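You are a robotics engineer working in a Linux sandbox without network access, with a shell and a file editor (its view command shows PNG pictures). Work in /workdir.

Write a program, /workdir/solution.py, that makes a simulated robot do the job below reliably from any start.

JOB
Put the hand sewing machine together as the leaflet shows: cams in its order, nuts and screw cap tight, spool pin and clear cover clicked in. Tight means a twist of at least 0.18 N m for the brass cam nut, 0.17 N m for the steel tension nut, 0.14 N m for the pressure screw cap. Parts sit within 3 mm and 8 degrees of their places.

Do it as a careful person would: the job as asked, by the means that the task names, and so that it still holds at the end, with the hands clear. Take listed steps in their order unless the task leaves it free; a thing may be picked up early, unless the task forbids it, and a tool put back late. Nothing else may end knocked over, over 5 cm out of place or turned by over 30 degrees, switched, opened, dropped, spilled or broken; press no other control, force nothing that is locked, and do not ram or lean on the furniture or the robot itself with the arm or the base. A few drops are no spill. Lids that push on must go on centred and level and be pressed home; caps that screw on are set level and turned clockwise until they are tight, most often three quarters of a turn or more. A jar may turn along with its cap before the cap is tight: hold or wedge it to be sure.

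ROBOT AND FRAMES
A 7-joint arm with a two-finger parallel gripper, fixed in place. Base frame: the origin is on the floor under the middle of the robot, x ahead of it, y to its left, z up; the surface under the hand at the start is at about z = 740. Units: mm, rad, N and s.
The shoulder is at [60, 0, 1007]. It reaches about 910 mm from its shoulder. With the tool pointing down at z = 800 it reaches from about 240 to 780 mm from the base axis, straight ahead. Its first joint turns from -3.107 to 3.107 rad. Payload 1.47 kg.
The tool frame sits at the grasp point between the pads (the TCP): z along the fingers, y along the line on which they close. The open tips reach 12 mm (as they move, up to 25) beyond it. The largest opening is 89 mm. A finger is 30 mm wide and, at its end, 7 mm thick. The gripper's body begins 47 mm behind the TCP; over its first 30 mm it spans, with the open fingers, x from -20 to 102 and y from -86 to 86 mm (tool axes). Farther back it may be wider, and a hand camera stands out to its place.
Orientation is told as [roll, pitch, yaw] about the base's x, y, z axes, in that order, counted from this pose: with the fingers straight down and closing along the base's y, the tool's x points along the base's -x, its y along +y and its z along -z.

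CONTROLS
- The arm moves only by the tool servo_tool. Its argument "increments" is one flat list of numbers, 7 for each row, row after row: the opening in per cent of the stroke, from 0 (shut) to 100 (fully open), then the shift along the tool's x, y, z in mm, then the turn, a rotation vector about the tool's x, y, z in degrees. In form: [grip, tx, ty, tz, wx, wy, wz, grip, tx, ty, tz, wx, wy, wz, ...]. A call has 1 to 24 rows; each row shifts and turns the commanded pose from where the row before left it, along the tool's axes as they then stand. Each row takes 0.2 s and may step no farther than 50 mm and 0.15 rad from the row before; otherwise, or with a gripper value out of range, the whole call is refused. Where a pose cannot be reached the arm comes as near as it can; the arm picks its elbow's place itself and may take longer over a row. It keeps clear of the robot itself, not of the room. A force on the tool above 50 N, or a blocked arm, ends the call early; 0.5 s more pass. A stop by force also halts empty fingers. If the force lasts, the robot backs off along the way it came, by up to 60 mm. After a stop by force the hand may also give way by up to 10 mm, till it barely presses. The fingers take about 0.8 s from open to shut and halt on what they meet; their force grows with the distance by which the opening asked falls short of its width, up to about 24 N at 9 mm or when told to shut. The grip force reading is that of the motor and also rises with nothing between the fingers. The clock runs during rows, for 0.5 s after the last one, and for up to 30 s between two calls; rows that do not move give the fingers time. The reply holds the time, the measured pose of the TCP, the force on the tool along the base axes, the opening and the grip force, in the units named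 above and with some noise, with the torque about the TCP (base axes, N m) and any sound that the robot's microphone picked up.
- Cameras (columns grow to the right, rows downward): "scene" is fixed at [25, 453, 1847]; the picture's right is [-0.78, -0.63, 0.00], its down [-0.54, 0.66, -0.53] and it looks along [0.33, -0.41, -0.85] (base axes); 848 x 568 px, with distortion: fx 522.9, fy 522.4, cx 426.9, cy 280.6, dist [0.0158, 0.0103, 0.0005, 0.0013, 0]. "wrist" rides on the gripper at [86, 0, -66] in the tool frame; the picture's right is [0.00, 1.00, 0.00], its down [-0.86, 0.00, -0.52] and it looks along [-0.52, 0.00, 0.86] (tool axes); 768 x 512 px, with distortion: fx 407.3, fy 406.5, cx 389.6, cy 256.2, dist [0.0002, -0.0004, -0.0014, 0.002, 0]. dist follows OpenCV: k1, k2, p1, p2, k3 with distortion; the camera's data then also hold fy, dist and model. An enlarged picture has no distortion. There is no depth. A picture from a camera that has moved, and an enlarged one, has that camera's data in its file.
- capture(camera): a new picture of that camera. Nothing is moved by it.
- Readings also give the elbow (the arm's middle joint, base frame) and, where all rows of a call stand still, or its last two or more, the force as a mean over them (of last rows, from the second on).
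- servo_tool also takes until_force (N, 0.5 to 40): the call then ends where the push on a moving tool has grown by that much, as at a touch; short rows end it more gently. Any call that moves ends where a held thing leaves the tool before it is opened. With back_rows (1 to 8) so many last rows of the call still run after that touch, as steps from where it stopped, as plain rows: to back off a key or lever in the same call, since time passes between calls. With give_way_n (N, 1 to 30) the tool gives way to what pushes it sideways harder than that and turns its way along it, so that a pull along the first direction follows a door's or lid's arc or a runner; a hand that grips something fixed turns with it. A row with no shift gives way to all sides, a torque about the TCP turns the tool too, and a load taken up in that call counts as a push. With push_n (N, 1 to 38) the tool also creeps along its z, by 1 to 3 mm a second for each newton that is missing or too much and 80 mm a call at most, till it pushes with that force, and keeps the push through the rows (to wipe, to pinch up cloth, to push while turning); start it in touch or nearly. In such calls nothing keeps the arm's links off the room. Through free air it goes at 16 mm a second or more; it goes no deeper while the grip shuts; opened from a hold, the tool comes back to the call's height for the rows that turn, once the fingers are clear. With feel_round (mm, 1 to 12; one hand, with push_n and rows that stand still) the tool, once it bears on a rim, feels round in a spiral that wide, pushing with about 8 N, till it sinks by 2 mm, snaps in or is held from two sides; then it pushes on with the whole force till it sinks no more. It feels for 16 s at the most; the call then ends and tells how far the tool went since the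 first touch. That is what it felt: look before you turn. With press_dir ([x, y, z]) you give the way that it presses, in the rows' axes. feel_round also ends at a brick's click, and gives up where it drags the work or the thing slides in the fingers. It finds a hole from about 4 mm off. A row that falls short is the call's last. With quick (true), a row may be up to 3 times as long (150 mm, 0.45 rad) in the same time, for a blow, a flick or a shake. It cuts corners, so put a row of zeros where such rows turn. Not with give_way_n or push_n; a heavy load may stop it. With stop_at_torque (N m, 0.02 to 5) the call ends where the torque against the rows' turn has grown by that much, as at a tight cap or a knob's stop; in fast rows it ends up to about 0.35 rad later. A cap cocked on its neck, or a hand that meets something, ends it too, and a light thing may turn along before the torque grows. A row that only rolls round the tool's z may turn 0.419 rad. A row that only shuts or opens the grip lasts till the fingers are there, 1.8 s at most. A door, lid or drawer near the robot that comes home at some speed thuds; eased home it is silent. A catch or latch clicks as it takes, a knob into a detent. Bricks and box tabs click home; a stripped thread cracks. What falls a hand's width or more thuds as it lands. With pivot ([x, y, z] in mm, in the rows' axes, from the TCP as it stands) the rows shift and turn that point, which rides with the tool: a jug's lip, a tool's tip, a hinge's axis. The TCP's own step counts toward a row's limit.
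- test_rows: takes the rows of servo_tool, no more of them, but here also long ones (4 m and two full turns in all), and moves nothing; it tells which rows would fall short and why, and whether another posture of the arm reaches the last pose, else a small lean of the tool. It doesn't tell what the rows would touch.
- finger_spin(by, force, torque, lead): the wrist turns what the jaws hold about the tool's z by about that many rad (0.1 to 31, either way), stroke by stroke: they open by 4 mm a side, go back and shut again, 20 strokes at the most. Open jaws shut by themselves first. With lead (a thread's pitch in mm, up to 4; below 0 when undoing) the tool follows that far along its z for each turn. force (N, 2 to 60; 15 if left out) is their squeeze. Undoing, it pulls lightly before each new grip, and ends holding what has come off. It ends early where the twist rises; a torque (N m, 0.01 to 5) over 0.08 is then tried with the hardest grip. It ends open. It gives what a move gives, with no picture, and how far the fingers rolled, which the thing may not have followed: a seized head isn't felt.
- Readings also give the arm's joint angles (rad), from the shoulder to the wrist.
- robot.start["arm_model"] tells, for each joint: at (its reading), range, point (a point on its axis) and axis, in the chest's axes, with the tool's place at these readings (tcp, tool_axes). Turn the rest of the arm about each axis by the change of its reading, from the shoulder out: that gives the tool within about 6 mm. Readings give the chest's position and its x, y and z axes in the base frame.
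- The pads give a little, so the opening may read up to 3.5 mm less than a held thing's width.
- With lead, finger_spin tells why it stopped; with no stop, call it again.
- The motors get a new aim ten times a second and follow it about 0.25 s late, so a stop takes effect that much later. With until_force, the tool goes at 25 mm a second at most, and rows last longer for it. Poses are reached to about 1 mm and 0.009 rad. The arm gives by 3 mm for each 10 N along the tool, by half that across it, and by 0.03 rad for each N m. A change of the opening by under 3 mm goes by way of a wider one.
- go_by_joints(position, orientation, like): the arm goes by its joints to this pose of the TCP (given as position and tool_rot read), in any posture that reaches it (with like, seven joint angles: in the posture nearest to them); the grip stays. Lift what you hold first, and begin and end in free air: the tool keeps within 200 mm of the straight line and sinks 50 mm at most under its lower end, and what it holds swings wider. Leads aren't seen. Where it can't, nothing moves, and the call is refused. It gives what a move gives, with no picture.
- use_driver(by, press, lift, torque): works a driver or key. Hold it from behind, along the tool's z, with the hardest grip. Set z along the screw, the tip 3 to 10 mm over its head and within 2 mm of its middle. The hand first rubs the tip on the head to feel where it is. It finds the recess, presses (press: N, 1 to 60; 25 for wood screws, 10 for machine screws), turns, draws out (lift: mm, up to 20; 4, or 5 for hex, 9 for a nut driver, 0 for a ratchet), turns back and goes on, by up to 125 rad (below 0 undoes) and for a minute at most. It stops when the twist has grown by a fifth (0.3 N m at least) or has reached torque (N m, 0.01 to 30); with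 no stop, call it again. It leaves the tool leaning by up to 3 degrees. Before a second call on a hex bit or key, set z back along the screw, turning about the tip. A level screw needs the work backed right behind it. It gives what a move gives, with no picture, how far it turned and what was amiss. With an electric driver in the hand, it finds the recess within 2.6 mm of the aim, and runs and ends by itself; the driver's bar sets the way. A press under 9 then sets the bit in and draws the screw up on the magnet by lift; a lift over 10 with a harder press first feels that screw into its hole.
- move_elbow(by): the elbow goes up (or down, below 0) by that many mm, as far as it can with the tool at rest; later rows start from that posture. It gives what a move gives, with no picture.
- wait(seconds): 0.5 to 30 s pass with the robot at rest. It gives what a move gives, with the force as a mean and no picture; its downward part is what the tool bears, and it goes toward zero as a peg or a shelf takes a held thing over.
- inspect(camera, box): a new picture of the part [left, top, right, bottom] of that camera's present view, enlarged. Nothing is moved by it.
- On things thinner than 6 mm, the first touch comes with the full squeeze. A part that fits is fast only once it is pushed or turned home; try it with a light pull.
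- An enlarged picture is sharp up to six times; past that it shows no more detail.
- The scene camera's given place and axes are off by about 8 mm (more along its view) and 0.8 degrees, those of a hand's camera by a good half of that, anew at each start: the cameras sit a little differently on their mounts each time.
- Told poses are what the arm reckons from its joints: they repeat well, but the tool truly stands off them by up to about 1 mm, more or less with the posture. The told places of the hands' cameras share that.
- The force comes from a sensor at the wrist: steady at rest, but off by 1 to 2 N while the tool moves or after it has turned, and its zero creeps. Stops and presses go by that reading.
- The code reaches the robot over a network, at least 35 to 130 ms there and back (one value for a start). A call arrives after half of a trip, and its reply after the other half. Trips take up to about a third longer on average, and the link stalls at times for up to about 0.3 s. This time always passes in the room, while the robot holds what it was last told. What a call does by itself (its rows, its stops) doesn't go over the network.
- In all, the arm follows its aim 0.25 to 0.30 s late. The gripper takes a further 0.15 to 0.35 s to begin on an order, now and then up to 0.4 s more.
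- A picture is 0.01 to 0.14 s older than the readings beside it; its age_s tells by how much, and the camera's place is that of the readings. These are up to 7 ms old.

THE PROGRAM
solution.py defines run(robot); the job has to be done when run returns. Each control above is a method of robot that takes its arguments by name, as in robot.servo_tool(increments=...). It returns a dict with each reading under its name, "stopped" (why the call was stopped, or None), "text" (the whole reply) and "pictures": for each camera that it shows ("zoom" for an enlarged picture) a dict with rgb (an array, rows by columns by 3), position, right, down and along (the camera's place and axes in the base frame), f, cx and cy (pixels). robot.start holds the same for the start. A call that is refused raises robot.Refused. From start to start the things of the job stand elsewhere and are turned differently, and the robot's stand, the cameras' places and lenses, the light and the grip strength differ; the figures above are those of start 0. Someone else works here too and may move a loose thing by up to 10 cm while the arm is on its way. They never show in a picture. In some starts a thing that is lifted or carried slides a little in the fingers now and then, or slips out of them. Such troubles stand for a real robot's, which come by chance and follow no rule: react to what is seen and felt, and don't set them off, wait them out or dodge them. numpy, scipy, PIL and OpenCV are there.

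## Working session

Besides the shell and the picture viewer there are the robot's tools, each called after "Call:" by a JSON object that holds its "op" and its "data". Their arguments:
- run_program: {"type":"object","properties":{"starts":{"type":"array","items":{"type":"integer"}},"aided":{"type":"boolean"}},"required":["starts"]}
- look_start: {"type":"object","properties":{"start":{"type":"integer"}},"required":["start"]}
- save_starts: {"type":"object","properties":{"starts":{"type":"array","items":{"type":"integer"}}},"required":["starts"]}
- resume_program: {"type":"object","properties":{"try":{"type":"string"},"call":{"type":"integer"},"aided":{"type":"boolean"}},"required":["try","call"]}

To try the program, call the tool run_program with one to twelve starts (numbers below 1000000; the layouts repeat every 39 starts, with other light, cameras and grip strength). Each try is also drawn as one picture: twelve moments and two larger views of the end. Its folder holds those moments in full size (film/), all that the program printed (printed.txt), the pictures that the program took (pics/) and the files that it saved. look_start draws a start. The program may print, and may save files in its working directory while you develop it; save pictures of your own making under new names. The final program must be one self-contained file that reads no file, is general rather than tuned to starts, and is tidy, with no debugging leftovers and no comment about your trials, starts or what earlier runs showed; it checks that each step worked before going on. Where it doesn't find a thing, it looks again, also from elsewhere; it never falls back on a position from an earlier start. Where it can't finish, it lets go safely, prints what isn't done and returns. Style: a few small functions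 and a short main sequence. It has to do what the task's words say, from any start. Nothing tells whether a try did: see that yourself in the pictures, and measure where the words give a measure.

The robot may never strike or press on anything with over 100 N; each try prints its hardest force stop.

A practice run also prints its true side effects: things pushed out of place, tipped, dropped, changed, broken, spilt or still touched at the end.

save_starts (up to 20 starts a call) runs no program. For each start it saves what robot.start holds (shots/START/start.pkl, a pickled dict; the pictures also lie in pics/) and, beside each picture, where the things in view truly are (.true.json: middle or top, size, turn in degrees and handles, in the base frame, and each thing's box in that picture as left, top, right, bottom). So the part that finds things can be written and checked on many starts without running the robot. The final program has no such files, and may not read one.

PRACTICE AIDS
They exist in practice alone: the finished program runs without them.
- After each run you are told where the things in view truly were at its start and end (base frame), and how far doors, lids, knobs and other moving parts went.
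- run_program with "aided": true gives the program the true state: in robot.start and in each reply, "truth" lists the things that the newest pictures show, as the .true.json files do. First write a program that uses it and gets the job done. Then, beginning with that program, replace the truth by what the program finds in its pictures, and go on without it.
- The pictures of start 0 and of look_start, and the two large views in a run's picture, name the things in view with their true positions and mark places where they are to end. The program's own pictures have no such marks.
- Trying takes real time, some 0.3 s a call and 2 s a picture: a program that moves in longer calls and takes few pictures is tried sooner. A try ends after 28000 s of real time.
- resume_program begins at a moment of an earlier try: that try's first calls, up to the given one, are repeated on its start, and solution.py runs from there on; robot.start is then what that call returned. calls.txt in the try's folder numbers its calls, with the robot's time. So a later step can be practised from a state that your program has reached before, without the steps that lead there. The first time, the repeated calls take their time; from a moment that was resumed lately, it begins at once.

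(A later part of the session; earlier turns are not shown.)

```bash
cd /workdir; cat src/a_base.py src/b_machine.py
```

```text
"""Puts the hand sewing machine together as its leaflet shows, guided by the wrist camera and by touch."""
from collections import namedtuple
from copy import copy
from functools import cached_property
from itertools import chain, combinations, pairwise, product

import cv2
import numpy as np
from scipy.optimize import least_squares, linear_sum_assignment
from scipy.signal import fftconvolve
from scipy.spatial.transform import Rotation

TABLE = 740.0                       # height of the table top; the calibration refines it
TRAVEL = 1120.0                     # at this height the hand and its load pass over everything
SHOULDER = np.array([60.0, 0.0, 1007.0])
UPPER_ARM, FOREARM = 297.7, 351.2
SHORTEST, LONGEST = 150.0, 640.0    # the wrist joint works between these distances from the shoulder
LENS = np.array([86.0, 0.0, -66.0])  # the wrist camera's place in the tool frame
UP = np.array([0.0, 0.0, 1.0])
DOWNWARD = np.diag([-1.0, 1.0, -1.0])  # the tool's axes at zero roll, pitch and yaw
GIVE = 0.3                          # mm that the arm yields to each newton
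STROKE = 88.8
QUARTER = np.pi / 2
HAND = [list(product((-16, 16), (43 * side, wide * side), span)) for side in (-1, 1)  # corners of the open hand's parts
        for wide, span in ((54, (-10, 13)), (68, (-35, -8)))] + [list(product((-25, 22), (-60, 60), (-50, -47)))]


class Failed(Exception):
    """A step did not work."""


# ---------------------------------------------------------------- geometry

def turn(angle):
    cos, sin = np.cos(angle), np.sin(angle)
    return np.array([[cos, -sin, 0], [sin, cos, 0], [0, 0, 1]])


def attitude(heading, lean=0.0):
    """Tool axes: the camera side faces `heading`, and the hand's body tips that way by `lean`."""
    cos, sin = np.cos(lean), np.sin(lean)
    return turn(heading) @ [[cos, 0, -sin], [0, -1, 0], [-sin, 0, -cos]]


def azimuth(point):
    return np.arctan2(point[..., 1] - SHOULDER[1], point[..., 0] - SHOULDER[0])


def wrap(angle, period=2 * np.pi):
    return (angle + period / 2) % period - period / 2


def unit(vector):
    return vector / (np.linalg.norm(vector, axis=-1, keepdims=True) + 1e-12)


def cast(eye, points, z):
    """Where the lines from `eye` through the points meet a level."""
    return eye + (points - eye) * (z - eye[2]) / (points[..., 2:] - eye[2])


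def grid(xs, ys, z):
    x, y = np.meshgrid(xs, ys)
    return np.stack([x, y, np.full(x.shape, float(z))], -1)


class Frame(namedtuple('Frame', 'origin axes')):
    """A right-handed frame within the base frame."""

    def out(self, *point):
        return self.origin + np.asarray(point if len(point) == 3 else point[0], float) @ self.axes.T

    def into(self, point):
        return (np.asarray(point, float) - self.origin) @ self.axes

    def chain(self, inner):
        return Frame(self.out(inner.origin), self.axes @ inner.axes)

    def relate(self, other):
        return Frame(self.into(other.origin), self.axes.T @ other.axes)

    def moved(self, shift):
        return Frame(self.origin + shift, self.axes)

    def nudged(self, shift, spin):
        return self.chain(Frame(shift, Rotation.from_rotvec(spin).as_matrix()))

    @property
    def yaw(self):
        along = self.axes[:, 0 if self.upright else 2]
        return np.arctan2(along[1], along[0])

    @property
    def slope(self):
        return np.arccos(np.clip(self.axes[2, 2], -1, 1))

    @property
    def upright(self):
        return abs(self.axes[2, 2]) > 0.7


class Block(namedtuple('Block', 'frame half_x half_y height rounding', defaults=[0.0])):
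    """An obstacle: a box or, with rounding, a cylinder round the origin of its frame, with no room under it."""

    def distance(self, points):
        """How far the points lie outside; below zero inside."""
        q = self.frame.into(points)
        x, y, z = np.abs(q[..., 0]) - self.half_x, np.abs(q[..., 1]) - self.half_y, q[..., 2] - self.height
        flat = np.hypot(np.maximum(x, 0), np.maximum(y, 0)) + np.minimum(np.maximum(x, y), 0) - self.rounding
        return np.hypot(np.maximum(flat, 0), np.maximum(z, 0)) + np.minimum(np.maximum(flat, z), 0)

    def corners(self):
        half = np.array([self.half_x + self.rounding, self.half_y + self.rounding, self.height])
        return self.frame.out(half * list(product((-1, 1), (-1, 1), (-1, 1))))


def box(frame, x0, x1, y0, y1, height):
    middle = Frame(frame.out((x0 + x1) / 2, (y0 + y1) / 2, height / 2), frame.axes)
    return Block(middle, (x1 - x0) / 2, (y1 - y0) / 2, height / 2)


def skeleton(point, heading, lean):
    """The wrist joint and the forearm's direction for tool poses, and the joint angles that roughly give them."""
    along = attitude(heading, lean)[:, 2]
    flange = np.asarray(point, float) - 246.8 * along
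    side, outward = azimuth(flange), unit((flange - SHOULDER) * [1, 1, 0])
    wrist = flange - 76 * unit(outward - np.multiply.outer(outward @ along, along))
    span = np.linalg.norm(wrist - SHOULDER, axis=-1)
    rise, bend = np.arccos(np.clip([(UPPER_ARM ** 2 + span ** 2 - FOREARM ** 2) / (2 * UPPER_ARM * span),
                                    (span ** 2 - UPPER_ARM ** 2 - FOREARM ** 2) / (2 * UPPER_ARM * FOREARM)], -1, 1))
    tilt = np.arctan2(((wrist - SHOULDER) * outward).sum(-1), wrist[..., 2] - SHOULDER[2]) - rise
    slope = tilt + bend + 0.22
    forearm = np.sin(slope)[..., None] * outward + np.multiply.outer(np.cos(slope), UP)
    nod = np.pi + lean * np.cos(heading - side) - slope
    return wrist, forearm, [side, tilt - 0.18, 0.0, bend + 0.4, 0.0, nod, side - heading]


def within_reach(point, heading, lean):
    """The point, drawn in towards the robot as far as the arm needs."""
    point = np.array(point, float)
    for _ in range(60):
        if np.linalg.norm(skeleton(point, heading, lean)[0] - SHOULDER) > LONGEST - 4:
            point[:2] -= 6 * unit(point[:2] - SHOULDER[:2])
    return point


def column(point, heading, lean):
    """The poses that lead from a point up to travelling height."""
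    levels = [*np.arange(point[2] + 40, TRAVEL, 40), max(TRAVEL, point[2])]
    return [(within_reach([*point[:2], z], heading, lean), heading, lean) for z in levels]


def bearing(axes, near):
    """Heading and lean of tool axes; the heading within half a turn of `near`."""
    return near + wrap(np.arctan2(axes[0, 1], -axes[1, 1]) - near), np.arctan2(-axes[2, 0], -axes[2, 2])


# ---------------------------------------------------------------- pictures
# An outline is an array of edge elements, each a pair of near points.

class View:
    """One picture, the tool's frame when it was taken, and the camera's frame, which follows from its mount."""

    def __init__(self, picture, tool, mount):
        self.rgb, self.tool, self.eye = np.asarray(picture['rgb']), tool, tool.chain(mount)
        self.colours = self.rgb.astype(np.float32)
        self.focal = np.array([picture['f'], picture.get('fy', picture['f'])])
        self.centre = np.array([picture['cx'], picture['cy']])
        self.dist = np.array(picture.get('dist', np.zeros(5)), float)

    def pixel(self, points):
        q = self.eye.into(points)
        x, y = np.moveaxis(np.clip(q[..., :2] / np.maximum(q[..., 2:], 1), -3, 3), -1, 0)
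        k1, k2, p1, p2, _ = self.dist
        r = x * x + y * y
        gain = 1 + k1 * r + k2 * r * r + 2 * p1 * y + 2 * p2 * x
        return np.stack([x * gain + p2 * r, y * gain + p1 * r], -1) * self.focal + self.centre

    def sample(self, points):
        """Colours at a two-dimensional array of points; NaN outside the picture."""
        where = self.pixel(points).astype(np.float32)
        return cv2.remap(self.colours, where[..., 0], where[..., 1], cv2.INTER_LINEAR,
                         borderMode=cv2.BORDER_CONSTANT, borderValue=(np.nan,) * 3)

    def without(self, blocks):
        """A copy in which these blocks and the open hand are blanked out."""
        view = copy(self)
        view.colours = self.colours.copy()
        for corners in [block.corners() for block in blocks] + [self.tool.out(corners) for corners in HAND]:
            corners = corners[self.eye.into(corners)[:, 2] > 10]
            if len(corners) > 2:
                cv2.fillConvexPoly(view.colours, cv2.convexHull(self.pixel(corners).astype(np.int32)), (np.nan,) * 3)
        return view

    def trace(self, edges, reach):
        """The picture's edge within `reach` mm across each edge element.

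        Returns the pixels found, the normals, and weights that turn pixels into mm (0 where no edge shows)."""
        ends = self.pixel(edges)
        normals = unit((ends[:, 1] - ends[:, 0]) @ [[0, 1], [-1, 0]])
        scale = self.focal[0] / self.eye.into(edges[:, 0])[:, 2].mean()
        steps = np.arange(-int(reach * scale) - 3, int(reach * scale) + 3.1, 0.5)
        where = (ends[:, :1] + normals[:, None] * steps[:, None]).astype(np.float32)
        profile = cv2.remap(self.soft, where[..., 0], where[..., 1], cv2.INTER_CUBIC, borderMode=cv2.BORDER_REPLICATE)
        slope = np.linalg.norm(profile[:, 2:] - profile[:, :-2], axis=2)
        crest = (slope[:, 1:-1] >= slope[:, 2:]) & (slope[:, 1:-1] >= slope[:, :-2])
        liking = np.sqrt(slope[:, 1:-1]) * np.exp(-0.5 * (steps[2:-2] / (reach * scale)) ** 2) * crest
        best = liking.argmax(1)
        before, at, after = (slope[np.arange(len(best)), best + k] for k in range(3))
        shift = steps[best + 2] + np.clip(0.25 * (before - after) / np.minimum(before - 2 * at + after, -1e-6), -1, 1)
        shown = (at > self.grain) & (liking.max(1) > 0) & self.holds(ends[:, 0])
        return ends[:, 0] + normals * shift[:, None], normals, shown / scale

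    def holds(self, pixels, margin=4):
        return ((pixels > margin) & (pixels < np.array(self.rgb.shape[1::-1]) - margin)).all(-1)

    @cached_property
    def soft(self):
        return cv2.GaussianBlur(np.sqrt(self.rgb.astype(np.float32)) * 16, (0, 0), 1.2)

    @cached_property
    def grain(self):
        """The slope that an edge must have to stand out from the picture's noise."""
        return 1.0 + 3 * np.median(np.linalg.norm(np.diff(self.soft[::8], axis=1), axis=2))


def misfit(view, edges, traced):
    """How far, in mm, the edge elements lie from the traced edges."""
    pixels, normals, weights = traced
    return ((view.pixel(edges[:, 0]) - pixels) * normals).sum(1) * weights


def line(start, end, count=10):
    points = np.linspace(start, end, count)
    return np.stack([points, points + 0.1 * unit(points[-1] - points[0])], 1)


def rim(radius, z, lobes=0):
    count = int(20 + 3.3 * radius + 2 * lobes)
    angle = 2 * np.pi * (np.arange(count)[:, None] + [0.5, 0.51]) / count
    radius = radius + (1.35 * np.cos(lobes * angle) if lobes else 0)
    return np.stack([radius * np.cos(angle), radius * np.sin(angle), np.full(angle.shape, z)], -1)


def square(half, z):
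    side = line([half, -0.85 * half, z], [half, 0.85 * half, z], int(8 + 0.7 * half))
    return np.concatenate([side @ turn(k * QUARTER) for k in range(4)])


# ---------------------------------------------------------------- the arm

class Arm:
    """Keeps track of the commanded pose (point, heading, lean) and turns goals into servo rows."""

    def __init__(self, robot):
        self.robot, self.opening, self.heard = robot, STROKE, ''
        self.take(robot.start)
        self.resync()
        camera = robot.start['pictures']['wrist']
        axes = Rotation.from_matrix(np.transpose([camera['right'], camera['down'], camera['along']])).as_matrix()
        self.mount = Frame(self.tool.into(camera['position']), self.tool.axes.T @ axes)

    def take(self, reply):
        self.reply = reply
        axes = Rotation.from_euler('xyz', reply['tool_rot']).as_matrix() @ DOWNWARD
        self.tool = Frame(np.array(reply['position'], float), axes)
        self.width = reply['gripper_width']
        self.heard += ''.join(row for row in reply['text'].splitlines() if row.startswith('heard'))
        return reply

    @property
    def snapped(self):
        """Whether something was heard to snap in, and not to pop out since."""
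        return self.heard.rfind('snap') > self.heard.rfind('pop')

    def resync(self):
        self.point, self.axes = self.tool
        self.heading, self.lean = bearing(self.axes, azimuth(self.point) - self.reply['joint angles'][6])

    def arrive(self, point, heading, lean):
        """Take a pose for the commanded one as far as the readings agree with it; True if the tool is there."""
        astray = np.linalg.norm(point - self.tool.origin)
        self.point = point if astray < 3 else self.tool.origin
        self.axes, self.heading, self.lean = attitude(heading, lean), heading, lean
        if astray > 12:
            self.resync()
        return astray <= 12

    def servo(self, rows, **options):
        """Rows of shift and turn at the present opening; True if the robot ended them early."""
        grip = float(np.clip(self.opening / STROKE * 100, 0, 100))
        for first in range(0, len(rows), 24):
            numbers = [float(v) for row in rows[first:first + 24] for v in (grip, *row)]
            if self.take(self.robot.servo_tool(increments=numbers, **options))['stopped']:
                return True
        return False

    def follow(self, poses, step=45.0, **options):
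        """Go through (point, heading, lean) poses in straight lines; True if the last was reached."""
        last, at, axes = np.r_[self.point, self.heading, self.lean], self.point, attitude(self.heading, self.lean)
        askew = Rotation.from_matrix(self.axes.T @ axes).as_rotvec(degrees=True)
        count = int(np.ceil(np.linalg.norm(askew) / 8 - 0.01))
        rows = [[0, 0, 0, *askew / count] for _ in range(count)]
        for pose in (np.r_[tuple(p)] for p in poses):
            change = pose - last
            count = max(1, int(np.ceil(max(np.linalg.norm(change[:3]) / step, np.linalg.norm(change[3:]) / 0.135))))
            for between in np.linspace(last, pose, count + 1)[1:]:
                turned = attitude(*between[3:])
                spin = Rotation.from_matrix(axes.T @ turned).as_rotvec(degrees=True)
                rows.append([*(between[:3] - at) @ axes, *spin])
                at, axes = between[:3], turned
            last = pose
        stopped = self.servo(rows, **options)
        on_line = stopped and "row's line" in self.reply['stopped']
        if on_line:
            way = unit(at - self.point)
            at = self.point + way * ((self.tool.origin - self.point) @ way)
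        if on_line or not (stopped or 'out of reach' in self.reply['text']):
            return self.arrive(at, *last[3:]) and not stopped
        self.resync()
        return False

    def move(self, point, heading=None, lean=None, **options):
        heading = self.heading if heading is None else heading
        return self.follow([(point, heading, self.lean if lean is None else lean)], **options)

    def swing(self, point, heading, lean):
        """Go in an arc round the robot to a pose high up, and arrive with the elbow raised; True if it was reached."""
        ends = np.array([[azimuth(at), np.linalg.norm((at - SHOULDER)[:2]), at[2], *angles]
                         for at, *angles in ((self.point, self.heading, self.lean), (point, heading, lean))])
        stages = int(np.linalg.norm((ends[1] - ends[0]) * [1.2, 0, 0, 0.4 + np.abs(ends[:, 4]).max(), 1.3])) + 1
        for side, radius, z, *angles in np.linspace(*ends, stages + 1)[1:]:
            point, axes = within_reach(np.r_[SHOULDER[:2], z] + turn(side) @ [radius, 0, 0], *angles), attitude(*angles)
            try:
                self.take(self.robot.go_by_joints(position=point.tolist(), like=list(map(float, skeleton(point, *angles)[2])),
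                                                  orientation=Rotation.from_matrix(axes @ DOWNWARD).as_euler('xyz').tolist()))
                arrived = self.arrive(point, *angles)
            except self.robot.Refused:
                arrived = self.move(point, *angles)
        return arrived

    def unfold(self):
        """Open the hand, draw it in, and bring the wrist to the middle of its range."""
        side = float(np.clip(azimuth(self.point), -0.3, 1.0))
        point, self.opening = np.r_[SHOULDER[:2], TRAVEL + 40] + turn(side) @ [300, 0, 0], STROKE
        self.move(point, side, 0.0)
        self.swing(point, side, 0.0)

    def rise(self):
        if self.point[2] < TRAVEL - 3 or abs(self.opening - self.width) > 4:
            self.follow(column(self.point, self.heading, self.lean))

    def travel(self, point, heading, lean):
        """Up, across and down to a pose; True if it was reached."""
        poses = [*column(point, heading, lean)[::-1], (within_reach(point, heading, lean), heading, lean)]
        self.rise()
        return self.point[2] > TRAVEL - 30 and self.swing(*poses[0]) and self.follow(poses[1:])

    def steer(self, point, heading, lean, **options):
        """A short move that makes up for what the arm falls short of its aim; True if it got there."""
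        arrived = self.move(point, heading, lean, step=20, **options)
        for _ in range(2):
            if arrived and np.linalg.norm(point - self.tool.origin) > 0.9:
                arrived = self.move(self.point + point - self.tool.origin, **options)
        return arrived

    def advance(self, shift, force):
        """Go slowly in a straight line until something is touched."""
        self.move(self.point + shift, step=4, until_force=force)

    def press(self, direction, force, **options):
        """Push with a steady force."""
        self.servo([np.zeros(6)] * 3, push_n=force, press_dir=(direction @ self.axes).tolist(), **options)
        self.resync()
        self.point = self.point + GIVE * force * direction

    def grip(self, opening):
        self.opening = opening
        self.servo([np.zeros(6)])

    def roll(self, heading, step, **options):
        """Turn the upright hand about its own axis; True if it got all the way."""
        count = max(1, int(np.ceil(abs(heading - self.heading) / step)))
        if self.servo([[0, 0, 0, 0, 0, np.degrees(self.heading - heading) / count]] * count, **options):
            self.resync()
            return False
        self.axes, self.heading = self.axes @ turn(self.heading - heading), heading
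        return True

    def look_at(self, point, size):
        """An enlarged picture of what lies within `size` mm of a point."""
        wide = View(self.robot.start['pictures']['wrist'], self.tool, self.mount)
        whole = np.array(wide.rgb.shape[1::-1])
        half = whole * np.clip(size * wide.focal[0] / np.linalg.norm(point - wide.eye.origin) / whole[1], 1 / 12, 0.45)
        middle = np.clip(wide.pixel(point), half, whole - half)
        reply = self.robot.inspect(camera='wrist', box=[int(v) for v in (*(middle - half), *(middle + half))])
        return View(reply['pictures']['zoom'], self.tool, self.mount)

    def place_eye(self, eye, heading, lean):
        """Bring the camera to rest at `eye`, or as near to it as the arm reaches."""
        self.swing(eye - attitude(heading, lean) @ LENS, heading, lean)
        self.take(self.robot.wait(seconds=0.5))

    def look_from(self, eye, heading, lean):
        self.place_eye(eye, heading, lean)
        return View(self.robot.capture(camera='wrist')['pictures']['wrist'], self.tool, self.mount)


# ---------------------------------------------------------------- the machine
# Its frame: origin on the table under the middle of the bed, x towards the hand wheel, y to the back.

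BED = 60.5
PITCH = 13.177
MARKS = grid((np.arange(24) - 11.5) * PITCH, [-66.03, 66.03], BED).reshape(-1, 3)  # the gold diamonds on the bed
STUD, TENSION, PIN_HOLE, SHAFT = -68.4, -8.4, 53.6, 120.6
WELL = (-132.4, -4.0)
FINGERS = np.concatenate([line(np.multiply(a, [1, side, 1]), np.multiply(b, [1, side, 1])) for side in (-1, 1) for a, b in (
    ([14.3, 47.7, 11], [14.3, 50.2, 11]), ([9, 44.45, 10.5], [-8, 44.45, 10.5]), ([14.5, 52.5, 7], [14.5, 52.65, -5]))])


def goldness(colours):
    return np.nan_to_num(np.minimum(colours[..., 0], colours[..., 1]) - colours[..., 2])


def peaks(score, floor, spacing):
    """Rows and columns of the local maxima above `floor`, best first."""
    tops = (score >= cv2.dilate(score, np.ones((spacing, spacing), np.uint8))) & (score > floor)
    rows, columns = np.nonzero(tops)
    order = np.argsort(-score[rows, columns])
    return rows[order], columns[order]


def find_marks(view):
    """The machine's frame as one picture shows it, and how many of the diamonds agree."""
    points = grid(np.arange(0, 860), np.arange(-500, 760), TABLE + BED)
    colours = view.sample(points)
    gold = cv2.GaussianBlur(goldness(colours), (0, 0), 1.8)
    xx, yy, xy = (cv2.Sobel(gold, -1, *order) / 4 for order in ((2, 0), (0, 2), (1, 1)))
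    blobs = points[peaks(-(xx + yy) / 2 - np.hypot((xx - yy) / 2, xy), 0.5, 7)][:400, :2]
    grey = np.nan_to_num(colours.mean(-1), nan=255).astype(np.uint8)
    dark = cv2.medianBlur(grey[::2, ::2], 25).T < 0.7 * np.median(view.rgb)
    best = (0, 0.0, np.zeros(2))
    for yaw in np.radians(np.arange(0, 180)):
        votes = (blobs[:, None] - (MARKS @ turn(yaw).T)[:, :2]).reshape(-1, 2)
        count = np.histogram2d(*votes.T, dark.shape, [[0, 860], [-500, 760]])[0]
        count = cv2.blur(count, (3, 3)) * dark
        if count.max() > best[0]:
            best = (count.max(), yaw, np.array(np.unravel_index(count.argmax(), count.shape)) * 2 + [1, -499])
    _, yaw, middle = best
    yaw += np.pi * (np.sin(azimuth(middle) - yaw) < 0)
    x = np.r_[middle, TABLE, yaw]
    for _ in range(2):
        marks, pixels = measure_marks(view, Frame(x[:3], turn(x[3])))
        if len(marks) > 5:
            x = least_squares(lambda x: np.arcsinh(view.pixel(Frame(x[:3], turn(x[3])).out(marks)) - pixels).ravel(), x).x
    frames = [Frame(x[:3] + turn(x[3]) @ [k * PITCH, 0, 0], turn(x[3])) for k in range(-4, 5)]
    counts = [len(measure_marks(view, frame)[0]) for frame in frames]
    return frames[int(np.argmax(counts))], max(counts)


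def measure_marks(view, machine):
    """Those diamonds that show near their expected places, and their exact pixels."""
    patch = grid(np.linspace(-PITCH / 2, PITCH / 2, 27), np.linspace(-5, 5, 21), 0)
    marks, pixels = [], []
    for mark in MARKS:
        middle = mark
        for _ in range(3):
            gold = goldness(view.sample(machine.out(middle + patch)))
            gold -= (gold[:, :4].mean(1) + gold[:, -4:].mean(1))[:, None] / 2
            weight = np.maximum(gold - gold.max() / 3, 0)[..., None] + 1e-9
            middle = middle + (weight * patch).sum((0, 1)) / weight.sum()
        spread = np.sqrt((weight * patch ** 2).sum((0, 1)) / weight.sum())[:2]
        if gold.max() > 14 and np.linalg.norm(middle - mark) < 3.5 and 0.6 < spread.min() < spread.max() < 2.2:
            marks.append(mark)
            pixels.append(view.pixel(machine.out(middle)))
    return np.array(marks).reshape(-1, 3), np.array(pixels).reshape(-1, 2)


def calibrate(views, mount, machine):
    """The camera's true mount and the machine's exact frame, fitted to the open fingers and the diamonds.

    The first three views are from above. Also tells whether the diamonds in the other views bear the fit out."""
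    def unpack(x):
        fitted = mount.nudged(x[:3], x[3:6])
        for view in views:
            view.eye = view.tool.chain(fitted)
        return fitted, Frame(x[6:9], turn(x[9]))

    def misses(x):
        frame = unpack(x)[1]
        errors = [(view.pixel(frame.out(marks)) - pixels).ravel() / 0.5 for view, marks, pixels in seen]
        errors += [misfit(view, view.tool.out(FINGERS), found) / 0.2 for view, found in zip(views, traced)]
        return np.r_[np.arcsinh(np.concatenate(errors)), x[:3] / 2, x[3:6] / 0.004, (x[8] - TABLE) * 3]

    x = np.r_[np.zeros(6), machine.origin, machine.yaw]
    seen = [(view, *measure_marks(view, find_marks(view)[0])) for view in views[:3]]
    needed = max(1.5 * sum(len(marks) for _, marks, _ in seen), 100)
    for reach in (0, 4, 2, 1):
        traced = [view.trace(view.tool.out(FINGERS), reach) for view in views if reach]
        x = least_squares(misses, x, x_scale='jac', ftol=1e-4).x
        fitted, machine = unpack(x)
        seen = [(view, *measure_marks(view, machine)) for view in views]
    return fitted, machine, sum(len(marks) for _, marks, _ in seen) > needed
```

```bash
cd /workdir; cat src/c_table.py src/d_parts.py
```

```text
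# ---------------------------------------------------------------- the table and its trays

BENCH = (-488, 620, -229, 330)      # the table top in the machine's frame
TRAY = (90.0, 164.0)                # half a tray's width and length
TRAY_FLOOR, TRAY_RIM = 9.0, 14.5
BASE = [(-186, -160.4, -101, 101, BED), (-104.4, 186, -101, 101, BED), (-186, 0, -101, -32, BED), (-186, 0, 24, 101, BED),
        (-186, 0, -101, 101, 54.7)]
BODY = [(-93, -44, -23, 23, 225), (-44, 86, -22, 22, 214), (86, 156, -35, 35, 225)]
WHEEL = [(158, 180, -30, 30, 252), (158, 180, -48, 48, 244), (158, 180, -63, 63, 230), (180, 200, -68, 16, 205),
         (200, 250, -63, -53, 146)]
MACHINE = BASE + BODY + WHEEL       # boxes: from and to along x, from and to along y, and height
POSTS = [(STUD, 4, 237), (TENSION, 3, 262), (TENSION, 15, 225), (PIN_HOLE, 18, 225), (SHAFT, 7, 277)]


def mosaic(views, points):
    """The median colour that the views show at each point; NaN where none shows it."""
    layers = np.sort([view.sample(points) for view in views], 0)
    count = np.isfinite(layers).sum(0, keepdims=True)
    return (np.take_along_axis(layers, (count - 1) // 2, 0)[0] + np.take_along_axis(layers, count // 2, 0)[0]) / 2


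def tint(colours):
    """Logarithms of red over green, blue over green, and green."""
    red, green, blue = np.moveaxis(np.log(np.asarray(colours) + 4.0), -1, 0)
    return np.stack([red - green, blue - green, green], -1)


def find_trays(views, machine, white):
    """The frames of the two wooden trays, one at each end of the machine."""
    trays = []
    for xs in (np.arange(-500, -150, 2), np.arange(150, 620, 2)):
        points = grid(xs, np.arange(-260, 200, 2), TRAY_RIM)
        colour = tint(mosaic(views, machine.out(points))) - white
        wood = np.nan_to_num(np.clip((colour[..., 0] - colour[..., 1] - 0.45) * 5, -1, 1))
        patch, best = grid(np.arange(-130, 131, 2), np.arange(-200, 201, 2), 0), (-np.inf,)
        for yaw in np.radians(np.arange(-25, 26)):
            beyond = (np.abs(patch @ turn(yaw))[..., :2] - TRAY).max(-1)
            score = fftconvolve(wood, np.clip(-beyond, -1, 1) * (np.abs(beyond) < 10), 'same')
            best = max(best, (score.max(), yaw, score.argmax()))
        trays.append(Frame(machine.out(points.reshape(-1, 3)[best[2]] * [1, 1, 0]), machine.axes @ turn(best[1])))
    return trays


# ---------------------------------------------------------------- the parts

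ANY_WAY = STANDING, LYING, INVERTED = 0.0, QUARTER, np.pi
FAINT = 0.06                        # the squared slope at which an edge counts half


class Kind:
    """The shape and look of a part. Its frame has the origin at the middle of its foot and z along its axis.

    section  its cross-section as radius, height, radius, height, ...
    creases  which corners of the section show as circles; `edges` are further edges
    grip     the lowest and highest level for the fingertips; `width` is its width there
    colour   its tint against the table, seen from above at the radius and level `patch`
    face     what shows best from above, where that is not its top
    rests    the ways it may lie, the usual one first; `perch` is the height of the stand that it is laid out on
    period   the turn that leaves it alike, 0 if it is round"""

    def __init__(self, name, section, creases, grip, colour, patch, rests=ANY_WAY, edges=(), face=None, width=None,
                 perch=0.0, period=0.0):
        self.name, self.grip, self.colour, self.patch, self.rests = name, grip, colour, patch, rests
        self.section, self.period, self.perch = np.reshape(section, (-1, 2)).astype(float), period, perch
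        self.radius, self.height = self.section.max(0)
        self.width, self.size = width or 2 * self.radius, np.hypot(self.radius, self.height / 2)
        self.edges = np.concatenate([*edges, *(rim(*self.section[k]) for k in creases)])
        self.face = self.edges[self.edges[:, 0, 2] == self.height] if face is None else np.concatenate(face)
        self.surface = np.concatenate([self.edges, *(rim(*corner) for corner in self.section)])[:, 0]
        cells = cv2.fillPoly(np.zeros((360, 120), np.uint8), [np.int32(self.section * 4 + [0.5, 4.5])], 1)
        self.solid = cv2.erode(cells, np.ones((3, 3))) * ('clear' not in name)

    def outline(self, frame, eye):
        """The edges that show from `eye` when the part is at `frame`."""
        eye, edges = frame.into(eye), [self.edges]
        for (r0, z0), (r1, z1) in pairwise(self.section):
            grazing = (r0 + (r1 - r0) / (z1 - z0) * (eye[2] - z0)) / (np.hypot(*eye[:2]) + 1e-6) if z1 > z0 + 3 else 1
            if abs(grazing) < 1 and not (self.period and r0 > 15):
                sides = [turn(np.arctan2(eye[1], eye[0]) + sign * np.arccos(grazing)) for sign in (-1, 1)]
                edges += [line(side @ [r0, 0, z0], side @ [r1, 0, z1], int((z1 - z0) / 1.5)) for side in sides]
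        edges = np.concatenate(edges)
        x, y, z = (edges[:, :1] + unit(eye - edges[:, :1]) * np.geomspace(0.7, 70, 24)[:, None]).T
        across_axis = np.maximum(abs(x), abs(y)) if self is PLATE else np.hypot(x, y)
        hidden = self.solid[np.clip(z * 4 + 4.5, 0, 359).astype(int), np.minimum(across_axis * 4 + 0.5, 119).astype(int)]
        return frame.out(edges[~hidden.any(0)])

    def middle(self, frame):
        return frame.out(0, 0, self.height / 2)

    def foot(self, frame):
        """The point on which the part bears: the middle of what is lowest."""
        points = frame.out(self.surface)
        return np.r_[points[points[:, 2] < points[:, 2].min() + 1.5, :2].mean(0), points[:, 2].min()]

    def resting(self, place, yaw, slope, spin=0.0):
        """The part's frame when it lies at that slope with its middle over a place."""
        frame = Frame(place, (attitude(yaw, slope) * [1, -1, -1]) @ turn(spin))
        return frame.moved(place - np.r_[self.middle(frame)[:2], self.foot(frame)[2]])

    def postures(self):
        """Yaw, slope and spin for all the ways that the part may have come to lie."""
        step, steepest = 4.5 / self.size, np.pi if self is PIN else max(*self.rests, 0.8 if self.period else 1.3)
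        for slope in np.linspace(0, steepest, 2 * int(steepest / step / 2) + 3):
            yaws = np.linspace(0, 2 * np.pi, int(2 * np.pi * np.sin(slope) / step) + 1, endpoint=False)
            yield from product(yaws, [slope], np.arange(0, self.period or step, step))

    def bulk(self, frame):
        """The obstacles that the part makes."""
        middle = Frame(self.middle(frame), turn(frame.yaw))
        if not frame.upright:
            return [Block(middle, self.height / 2, self.radius, self.radius)]
        return [Block(middle, 0, 0, self.height / 2, self.width / 2)] + [Block(frame, 25, 25, 6)] * (self is PLATE)


def cam(name, lobes, colour):
    return Kind(name + ' cam', [5, 0, 21, 0, 21, 8, 5, 8], (), (1.5, 4), colour, (13, 8), [STANDING],
                [rim(19.7, 8, lobes), rim(19.7, 0, lobes), *[square(5.27, 8)] * 3], period=QUARTER)


def nut(name, neck, radius, colour):
    section = [3.4, 0, neck, 0, neck, 2.4, radius, 2.8, radius, 12.1, radius - 0.7, 13, 4, 13, 3.3, 12.1]
    return Kind(name, section, (0, 1, 3, 5, 6, 7), (3, 7.5), colour, (8.5, 13), face=[rim(radius - 0.4, 13), rim(3.9, 13)])


CAMS = [cam('blue', 12, (-0.34, 0.65, -0.86)), cam('green', 24, (-0.69, -0.38, -0.42)), cam('red', 16, (1.09, 0, -1.2)),
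        cam('white', 8, (0.03, 0, 0.21)), cam('yellow', 4, (0.25, -1.12, -0.07))]
BRASS_NUT = nut('brass cam nut', 9.3, 13.6, (0.24, -1, -0.2))
STEEL_NUT = nut('steel tension nut', 8.2, 12.1, (0.03, 0, -0.1))
CASE = Kind('bobbin case', [0, 0, 15.7, 0, 16.7, 1.3, 16.8, 15.1, 12.1, 15.1, 10.9, 12.9, 10.9, 2, 0, 2], (1, 2, 3, 4, 5),
            (8.5, 10), (0, 0.04, -0.8), (14.5, 15))
BOBBIN = Kind('bobbin', [3.2, 0, 10.35, 0, 10.35, 0.8, 9.6, 0.8, 9.6, 9.9, 10.35, 9.9, 10.35, 10.9, 3.2, 10.9],
              (0, 1, 3, 5, 6, 7), (5.5, 7), (0.03, 0, -0.2), (7, 11), [STANDING, LYING])
PLATE = Kind('cover plate', [0, 0, 25, 0, 25, 6, 6, 6, 6, 17.3, 5.3, 18, 0, 18], (3, 5), (11, 12.5), (0.03, 0.02, -0.1),
             (16, 6), [STANDING], [square(25.1, 6), square(25.1, 0.8)], [square(25.1, 6), rim(6, 6)], 12, period=QUARTER)
COVER = Kind('clear cover', [24, 0, 27, 0, 27, 57.6, 25.4, 60, 0, 60, 0, 58, 23, 58], (0, 1, 3, 6), (38, 46),
             (0.16, -0.3, -0.4), (15, 0), face=[rim(27, 0), rim(23.6, 0)])
DISC = Kind('tension disc', [3.4, 0, 14, 0, 14, 2.8, 4.3, 4.1, 3.4, 3.2], (0, 1, 2, 3, 4), (-2, 0.5), (0.03, 0, -0.2), (9, 3),
            [STANDING], face=[rim(14, 2), rim(4.2, 4)], perch=7)
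CUP = Kind('spring cup', [4, 0, 11.9, 0, 12, 8.8, 10.8, 12.5, 8, 16.1, 4.4, 16.1, 3.4, 15.1], (0, 1, 4, 5, 6), (3, 7),
           (0.04, 0, -1.3), (8, 16), face=[rim(8, 16), rim(4.4, 16), rim(11.7, 11)])
CAP = Kind('screw cap', [4, 0, 8.5, 0, 8.5, 8, 12.2, 9.2, 12.2, 20.9, 10.5, 22.9, 0, 22.9], (0, 1, 3, 4, 5), (10, 16),
           (0.07, -0.1, 0.17), (7, 23), face=[rim(12, 22), rim(10.5, 23)])
PIN = Kind('spool pin', [0, 0, 2.4, 0, 2.5, 11, 4, 11, 4, 73.5, 2, 77, 0, 77], (1, 3, 5), (27, 59),
           (0.35, -0.41, -0.72), (10, 11.5), [STANDING, LYING], face=[square(13.5, 11.5)], perch=3.5)
FELT = Kind('spool felt', [4.6, 0, 16.7, 0, 16.7, 4.9, 5.3, 4.9, 4.5, 4.1], (0, 1, 2, 4), (-2, 1), (1.15, 0, -1.4), (11, 5),
            [STANDING], face=[rim(16.7, 5), rim(4.5, 5)], perch=7)
SPOOL = Kind('thread spool', [4.5, 0, 15, 0, 15, 3, 14.4, 3.5, 14.4, 52.6, 15, 53, 15, 56, 5.7, 56, 4.6, 55],
             (0, 1, 2, 5, 6, 8), (26, 44), (0.03, 0, 0.2), (10, 56), [STANDING, LYING], face=[rim(15, 56), rim(4.6, 56)])
HANDLE = Kind('crank handle', [4.3, 0, 9, 0, 10.8, 9, 11.2, 19, 11.2, 31, 10.8, 41, 9, 50, 4.3, 50], (0, 1, 6, 7), (20, 25),
              (0.45, -0.59, -0.74), (6, 11), [LYING, STANDING])
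HANDLE.face = HANDLE.outline(HANDLE.resting(0, 0, LYING), 400 * UP)
KINDS = [*CAMS, CASE, BOBBIN, PLATE, BRASS_NUT, COVER, DISC, DISC, CUP, CAP, STEEL_NUT, PIN, FELT, SPOOL, HANDLE]


def edge_field(colours, blur):
    """Edge directions as complex numbers of twice their angle, of size 1 at most."""
    logs = cv2.GaussianBlur(np.log(colours + 8), (0, 0), blur)
    slope = (cv2.Sobel(logs, -1, 1, 0) + 1j * cv2.Sobel(logs, -1, 0, 1)) * np.hypot(blur, 0.8)
    field = np.nan_to_num((slope ** 2).sum(-1))
    return field / (np.abs(field) + FAINT)


def across(edges):
    """What the edge field reads on flat edge elements."""
    along = edges[..., 1, :] - edges[..., 0, :]
    return -np.exp(2j * np.arctan2(along[..., 1], along[..., 0]))


def stamp(edges, values):
    """A filter kernel, a millimetre to the cell, that averages these values along an outline."""
    where = edges[:, 0, 1::-1]
    size = int(np.abs(where).max()) + 2
    kernel = np.zeros((2 * size + 1,) * 2, np.float32)
    for corner in product((0, 1), (0, 1)):
        cell = np.floor(where).astype(int) + corner
        np.add.at(kernel, tuple((cell + size).T), values * np.prod(1 - np.abs(where - cell), 1) / len(edges))
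    return kernel


def match(field, edges):
    """How well an edge field bears out a flat outline that is centred on each of its cells."""
    return sum(cv2.filter2D(part(field), -1, stamp(edges, part(across(edges))), borderType=cv2.BORDER_CONSTANT)
               for part in (np.real, np.imag))


def discord(kind, colours, white):
    """How unlike a kind's own colour these colours are."""
    off = np.linalg.norm(np.nan_to_num(tint(colours) - white - kind.colour, nan=1.0) * [1, 1, 0.35], axis=-1)
    return 0.6 * off * (1 + off)


def likeness(kind, colours, white):
    """How well a kind's face and colour fit at each point of a top view, and its best turn there."""
    field, best, turns = edge_field(colours, 0.6), np.full(colours.shape[:2], -1.0), np.zeros(colours.shape[:2])
    for yaw in np.arange(0, {PIN: QUARTER, HANDLE: np.pi}.get(kind, kind.period or 0.01), QUARTER / 18):
        score = match(field, kind.face @ turn(yaw).T)
        turns[score > best], best = yaw, np.maximum(best, score)
    return best - cv2.filter2D(discord(kind, colours, white), -1, stamp(rim(kind.patch[0], 0), 1.0)), turns


def rough_fits(kind, views, old_views, place):
    """A part's likeliest postures near a place, each as one frame from each view. Edges of the old views count against."""
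    span = np.arange(-int(38 + kind.size), int(38 + kind.size) + 1)
    shifts, tries, fits = grid(span, span, 0), [], []
    fields = [edge_field(view.sample(place + shifts + 8 * UP), 1.2) - 0.7 * edge_field(old.sample(place + shifts + 8 * UP), 1.0)
              for view, old in zip(views, old_views)]
    for frame in (kind.resting(place, *posture) for posture in kind.postures()):
        scores = [match(field, cast(view.eye.origin, kind.outline(frame, view.eye.origin), place[2] + 8) - place)
                  for view, field in zip(views, fields)]
        tries.append((sum(map(np.max, scores)), [frame.moved(shifts.reshape(-1, 3)[score.argmax()]) for score in scores]))
    tries = [frames for _, frames in sorted(tries, key=lambda attempt: -attempt[0])]
    for frames in tries:
        if len(fits) < 4 and all(frames[0].axes[:, 2] @ other[0].axes[:, 2] < 0.85 for other in fits):
            fits.append(frames)
    return fits + [next(frames for frames in tries if abs(frames[0].slope - rest) < 0.01) for rest in kind.rests]


def locate(kind, view, expected, pivot, spread, play=0.0):
    """Fit a part to a close picture. It may be off `expected` by `spread`: three shifts and three turns of `pivot`.
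    With `play` the last fine fit is free by about that many mm in all six.

    Returns its frame and the share of its edges that the picture bears out, with all directions counting alike."""
    spread, inner = np.array(spread, float), pivot.relate(expected)
    steps = [size * np.arange(-(span // size), span // size + 1) for span, size in zip(spread, [1, 1, 1, 0.07, 0.07, 0.05])]
    shifts, best = np.array(list(product(*steps[:3]))), (-np.inf,)
    field = edge_field(view.colours, 0.35 * view.focal[0] / np.linalg.norm(expected.origin - view.eye.origin))

    def frame(x):
        return pivot.nudged(x[:3], x[3:]).chain(inner)

    for spin in product(*steps[3:]):
        edges = kind.outline(frame(np.r_[0, 0, 0, spin]), view.eye.origin)
        pixels = view.pixel(edges[:, 0] + (shifts @ pivot.axes.T)[:, None]).round().astype(int)
        seen = field[pixels[..., 1] % len(field), pixels[..., 0] % len(field[0])] * view.holds(pixels)
        tries = np.c_[shifts, np.tile(spin, (len(shifts), 1))]
        score = (seen * across(view.pixel(edges)).conj()).real.mean(1) - 0.06 * np.linalg.norm(tries / (spread + 1e-6), axis=1)
        best = max(best, (score.max(), *tries[score.argmax()]))
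    x, least = np.array(best[1:]), np.repeat([0.02 + play, 1e-4 + 0.05 * play], 3)
    trust = np.maximum(spread / [8, 8, 8, 8, 8, 3], least)
    for reach in (1.2, 0.7, 0.5):
        edges = frame(x).into(kind.outline(frame(x), view.eye.origin))
        traced = view.trace(frame(x).out(edges), reach)
        x = least_squares(lambda x: np.r_[np.arcsinh(misfit(view, frame(x).out(edges), traced) / 0.15) / 2, x / trust],
                          x, x_scale=trust, ftol=1e-4).x
    borne_out, shown = (np.abs(misfit(view, frame(x).out(edges), traced)) < 0.3) & (traced[2] > 0), view.holds(traced[0])
    found, due = (abs(np.linalg.det(normals.T @ normals)) for normals in (traced[1][borne_out], traced[1][shown]))
    return frame(x), np.sqrt(found / (due + 1)) * min(2 * shown.mean(), 1)
```

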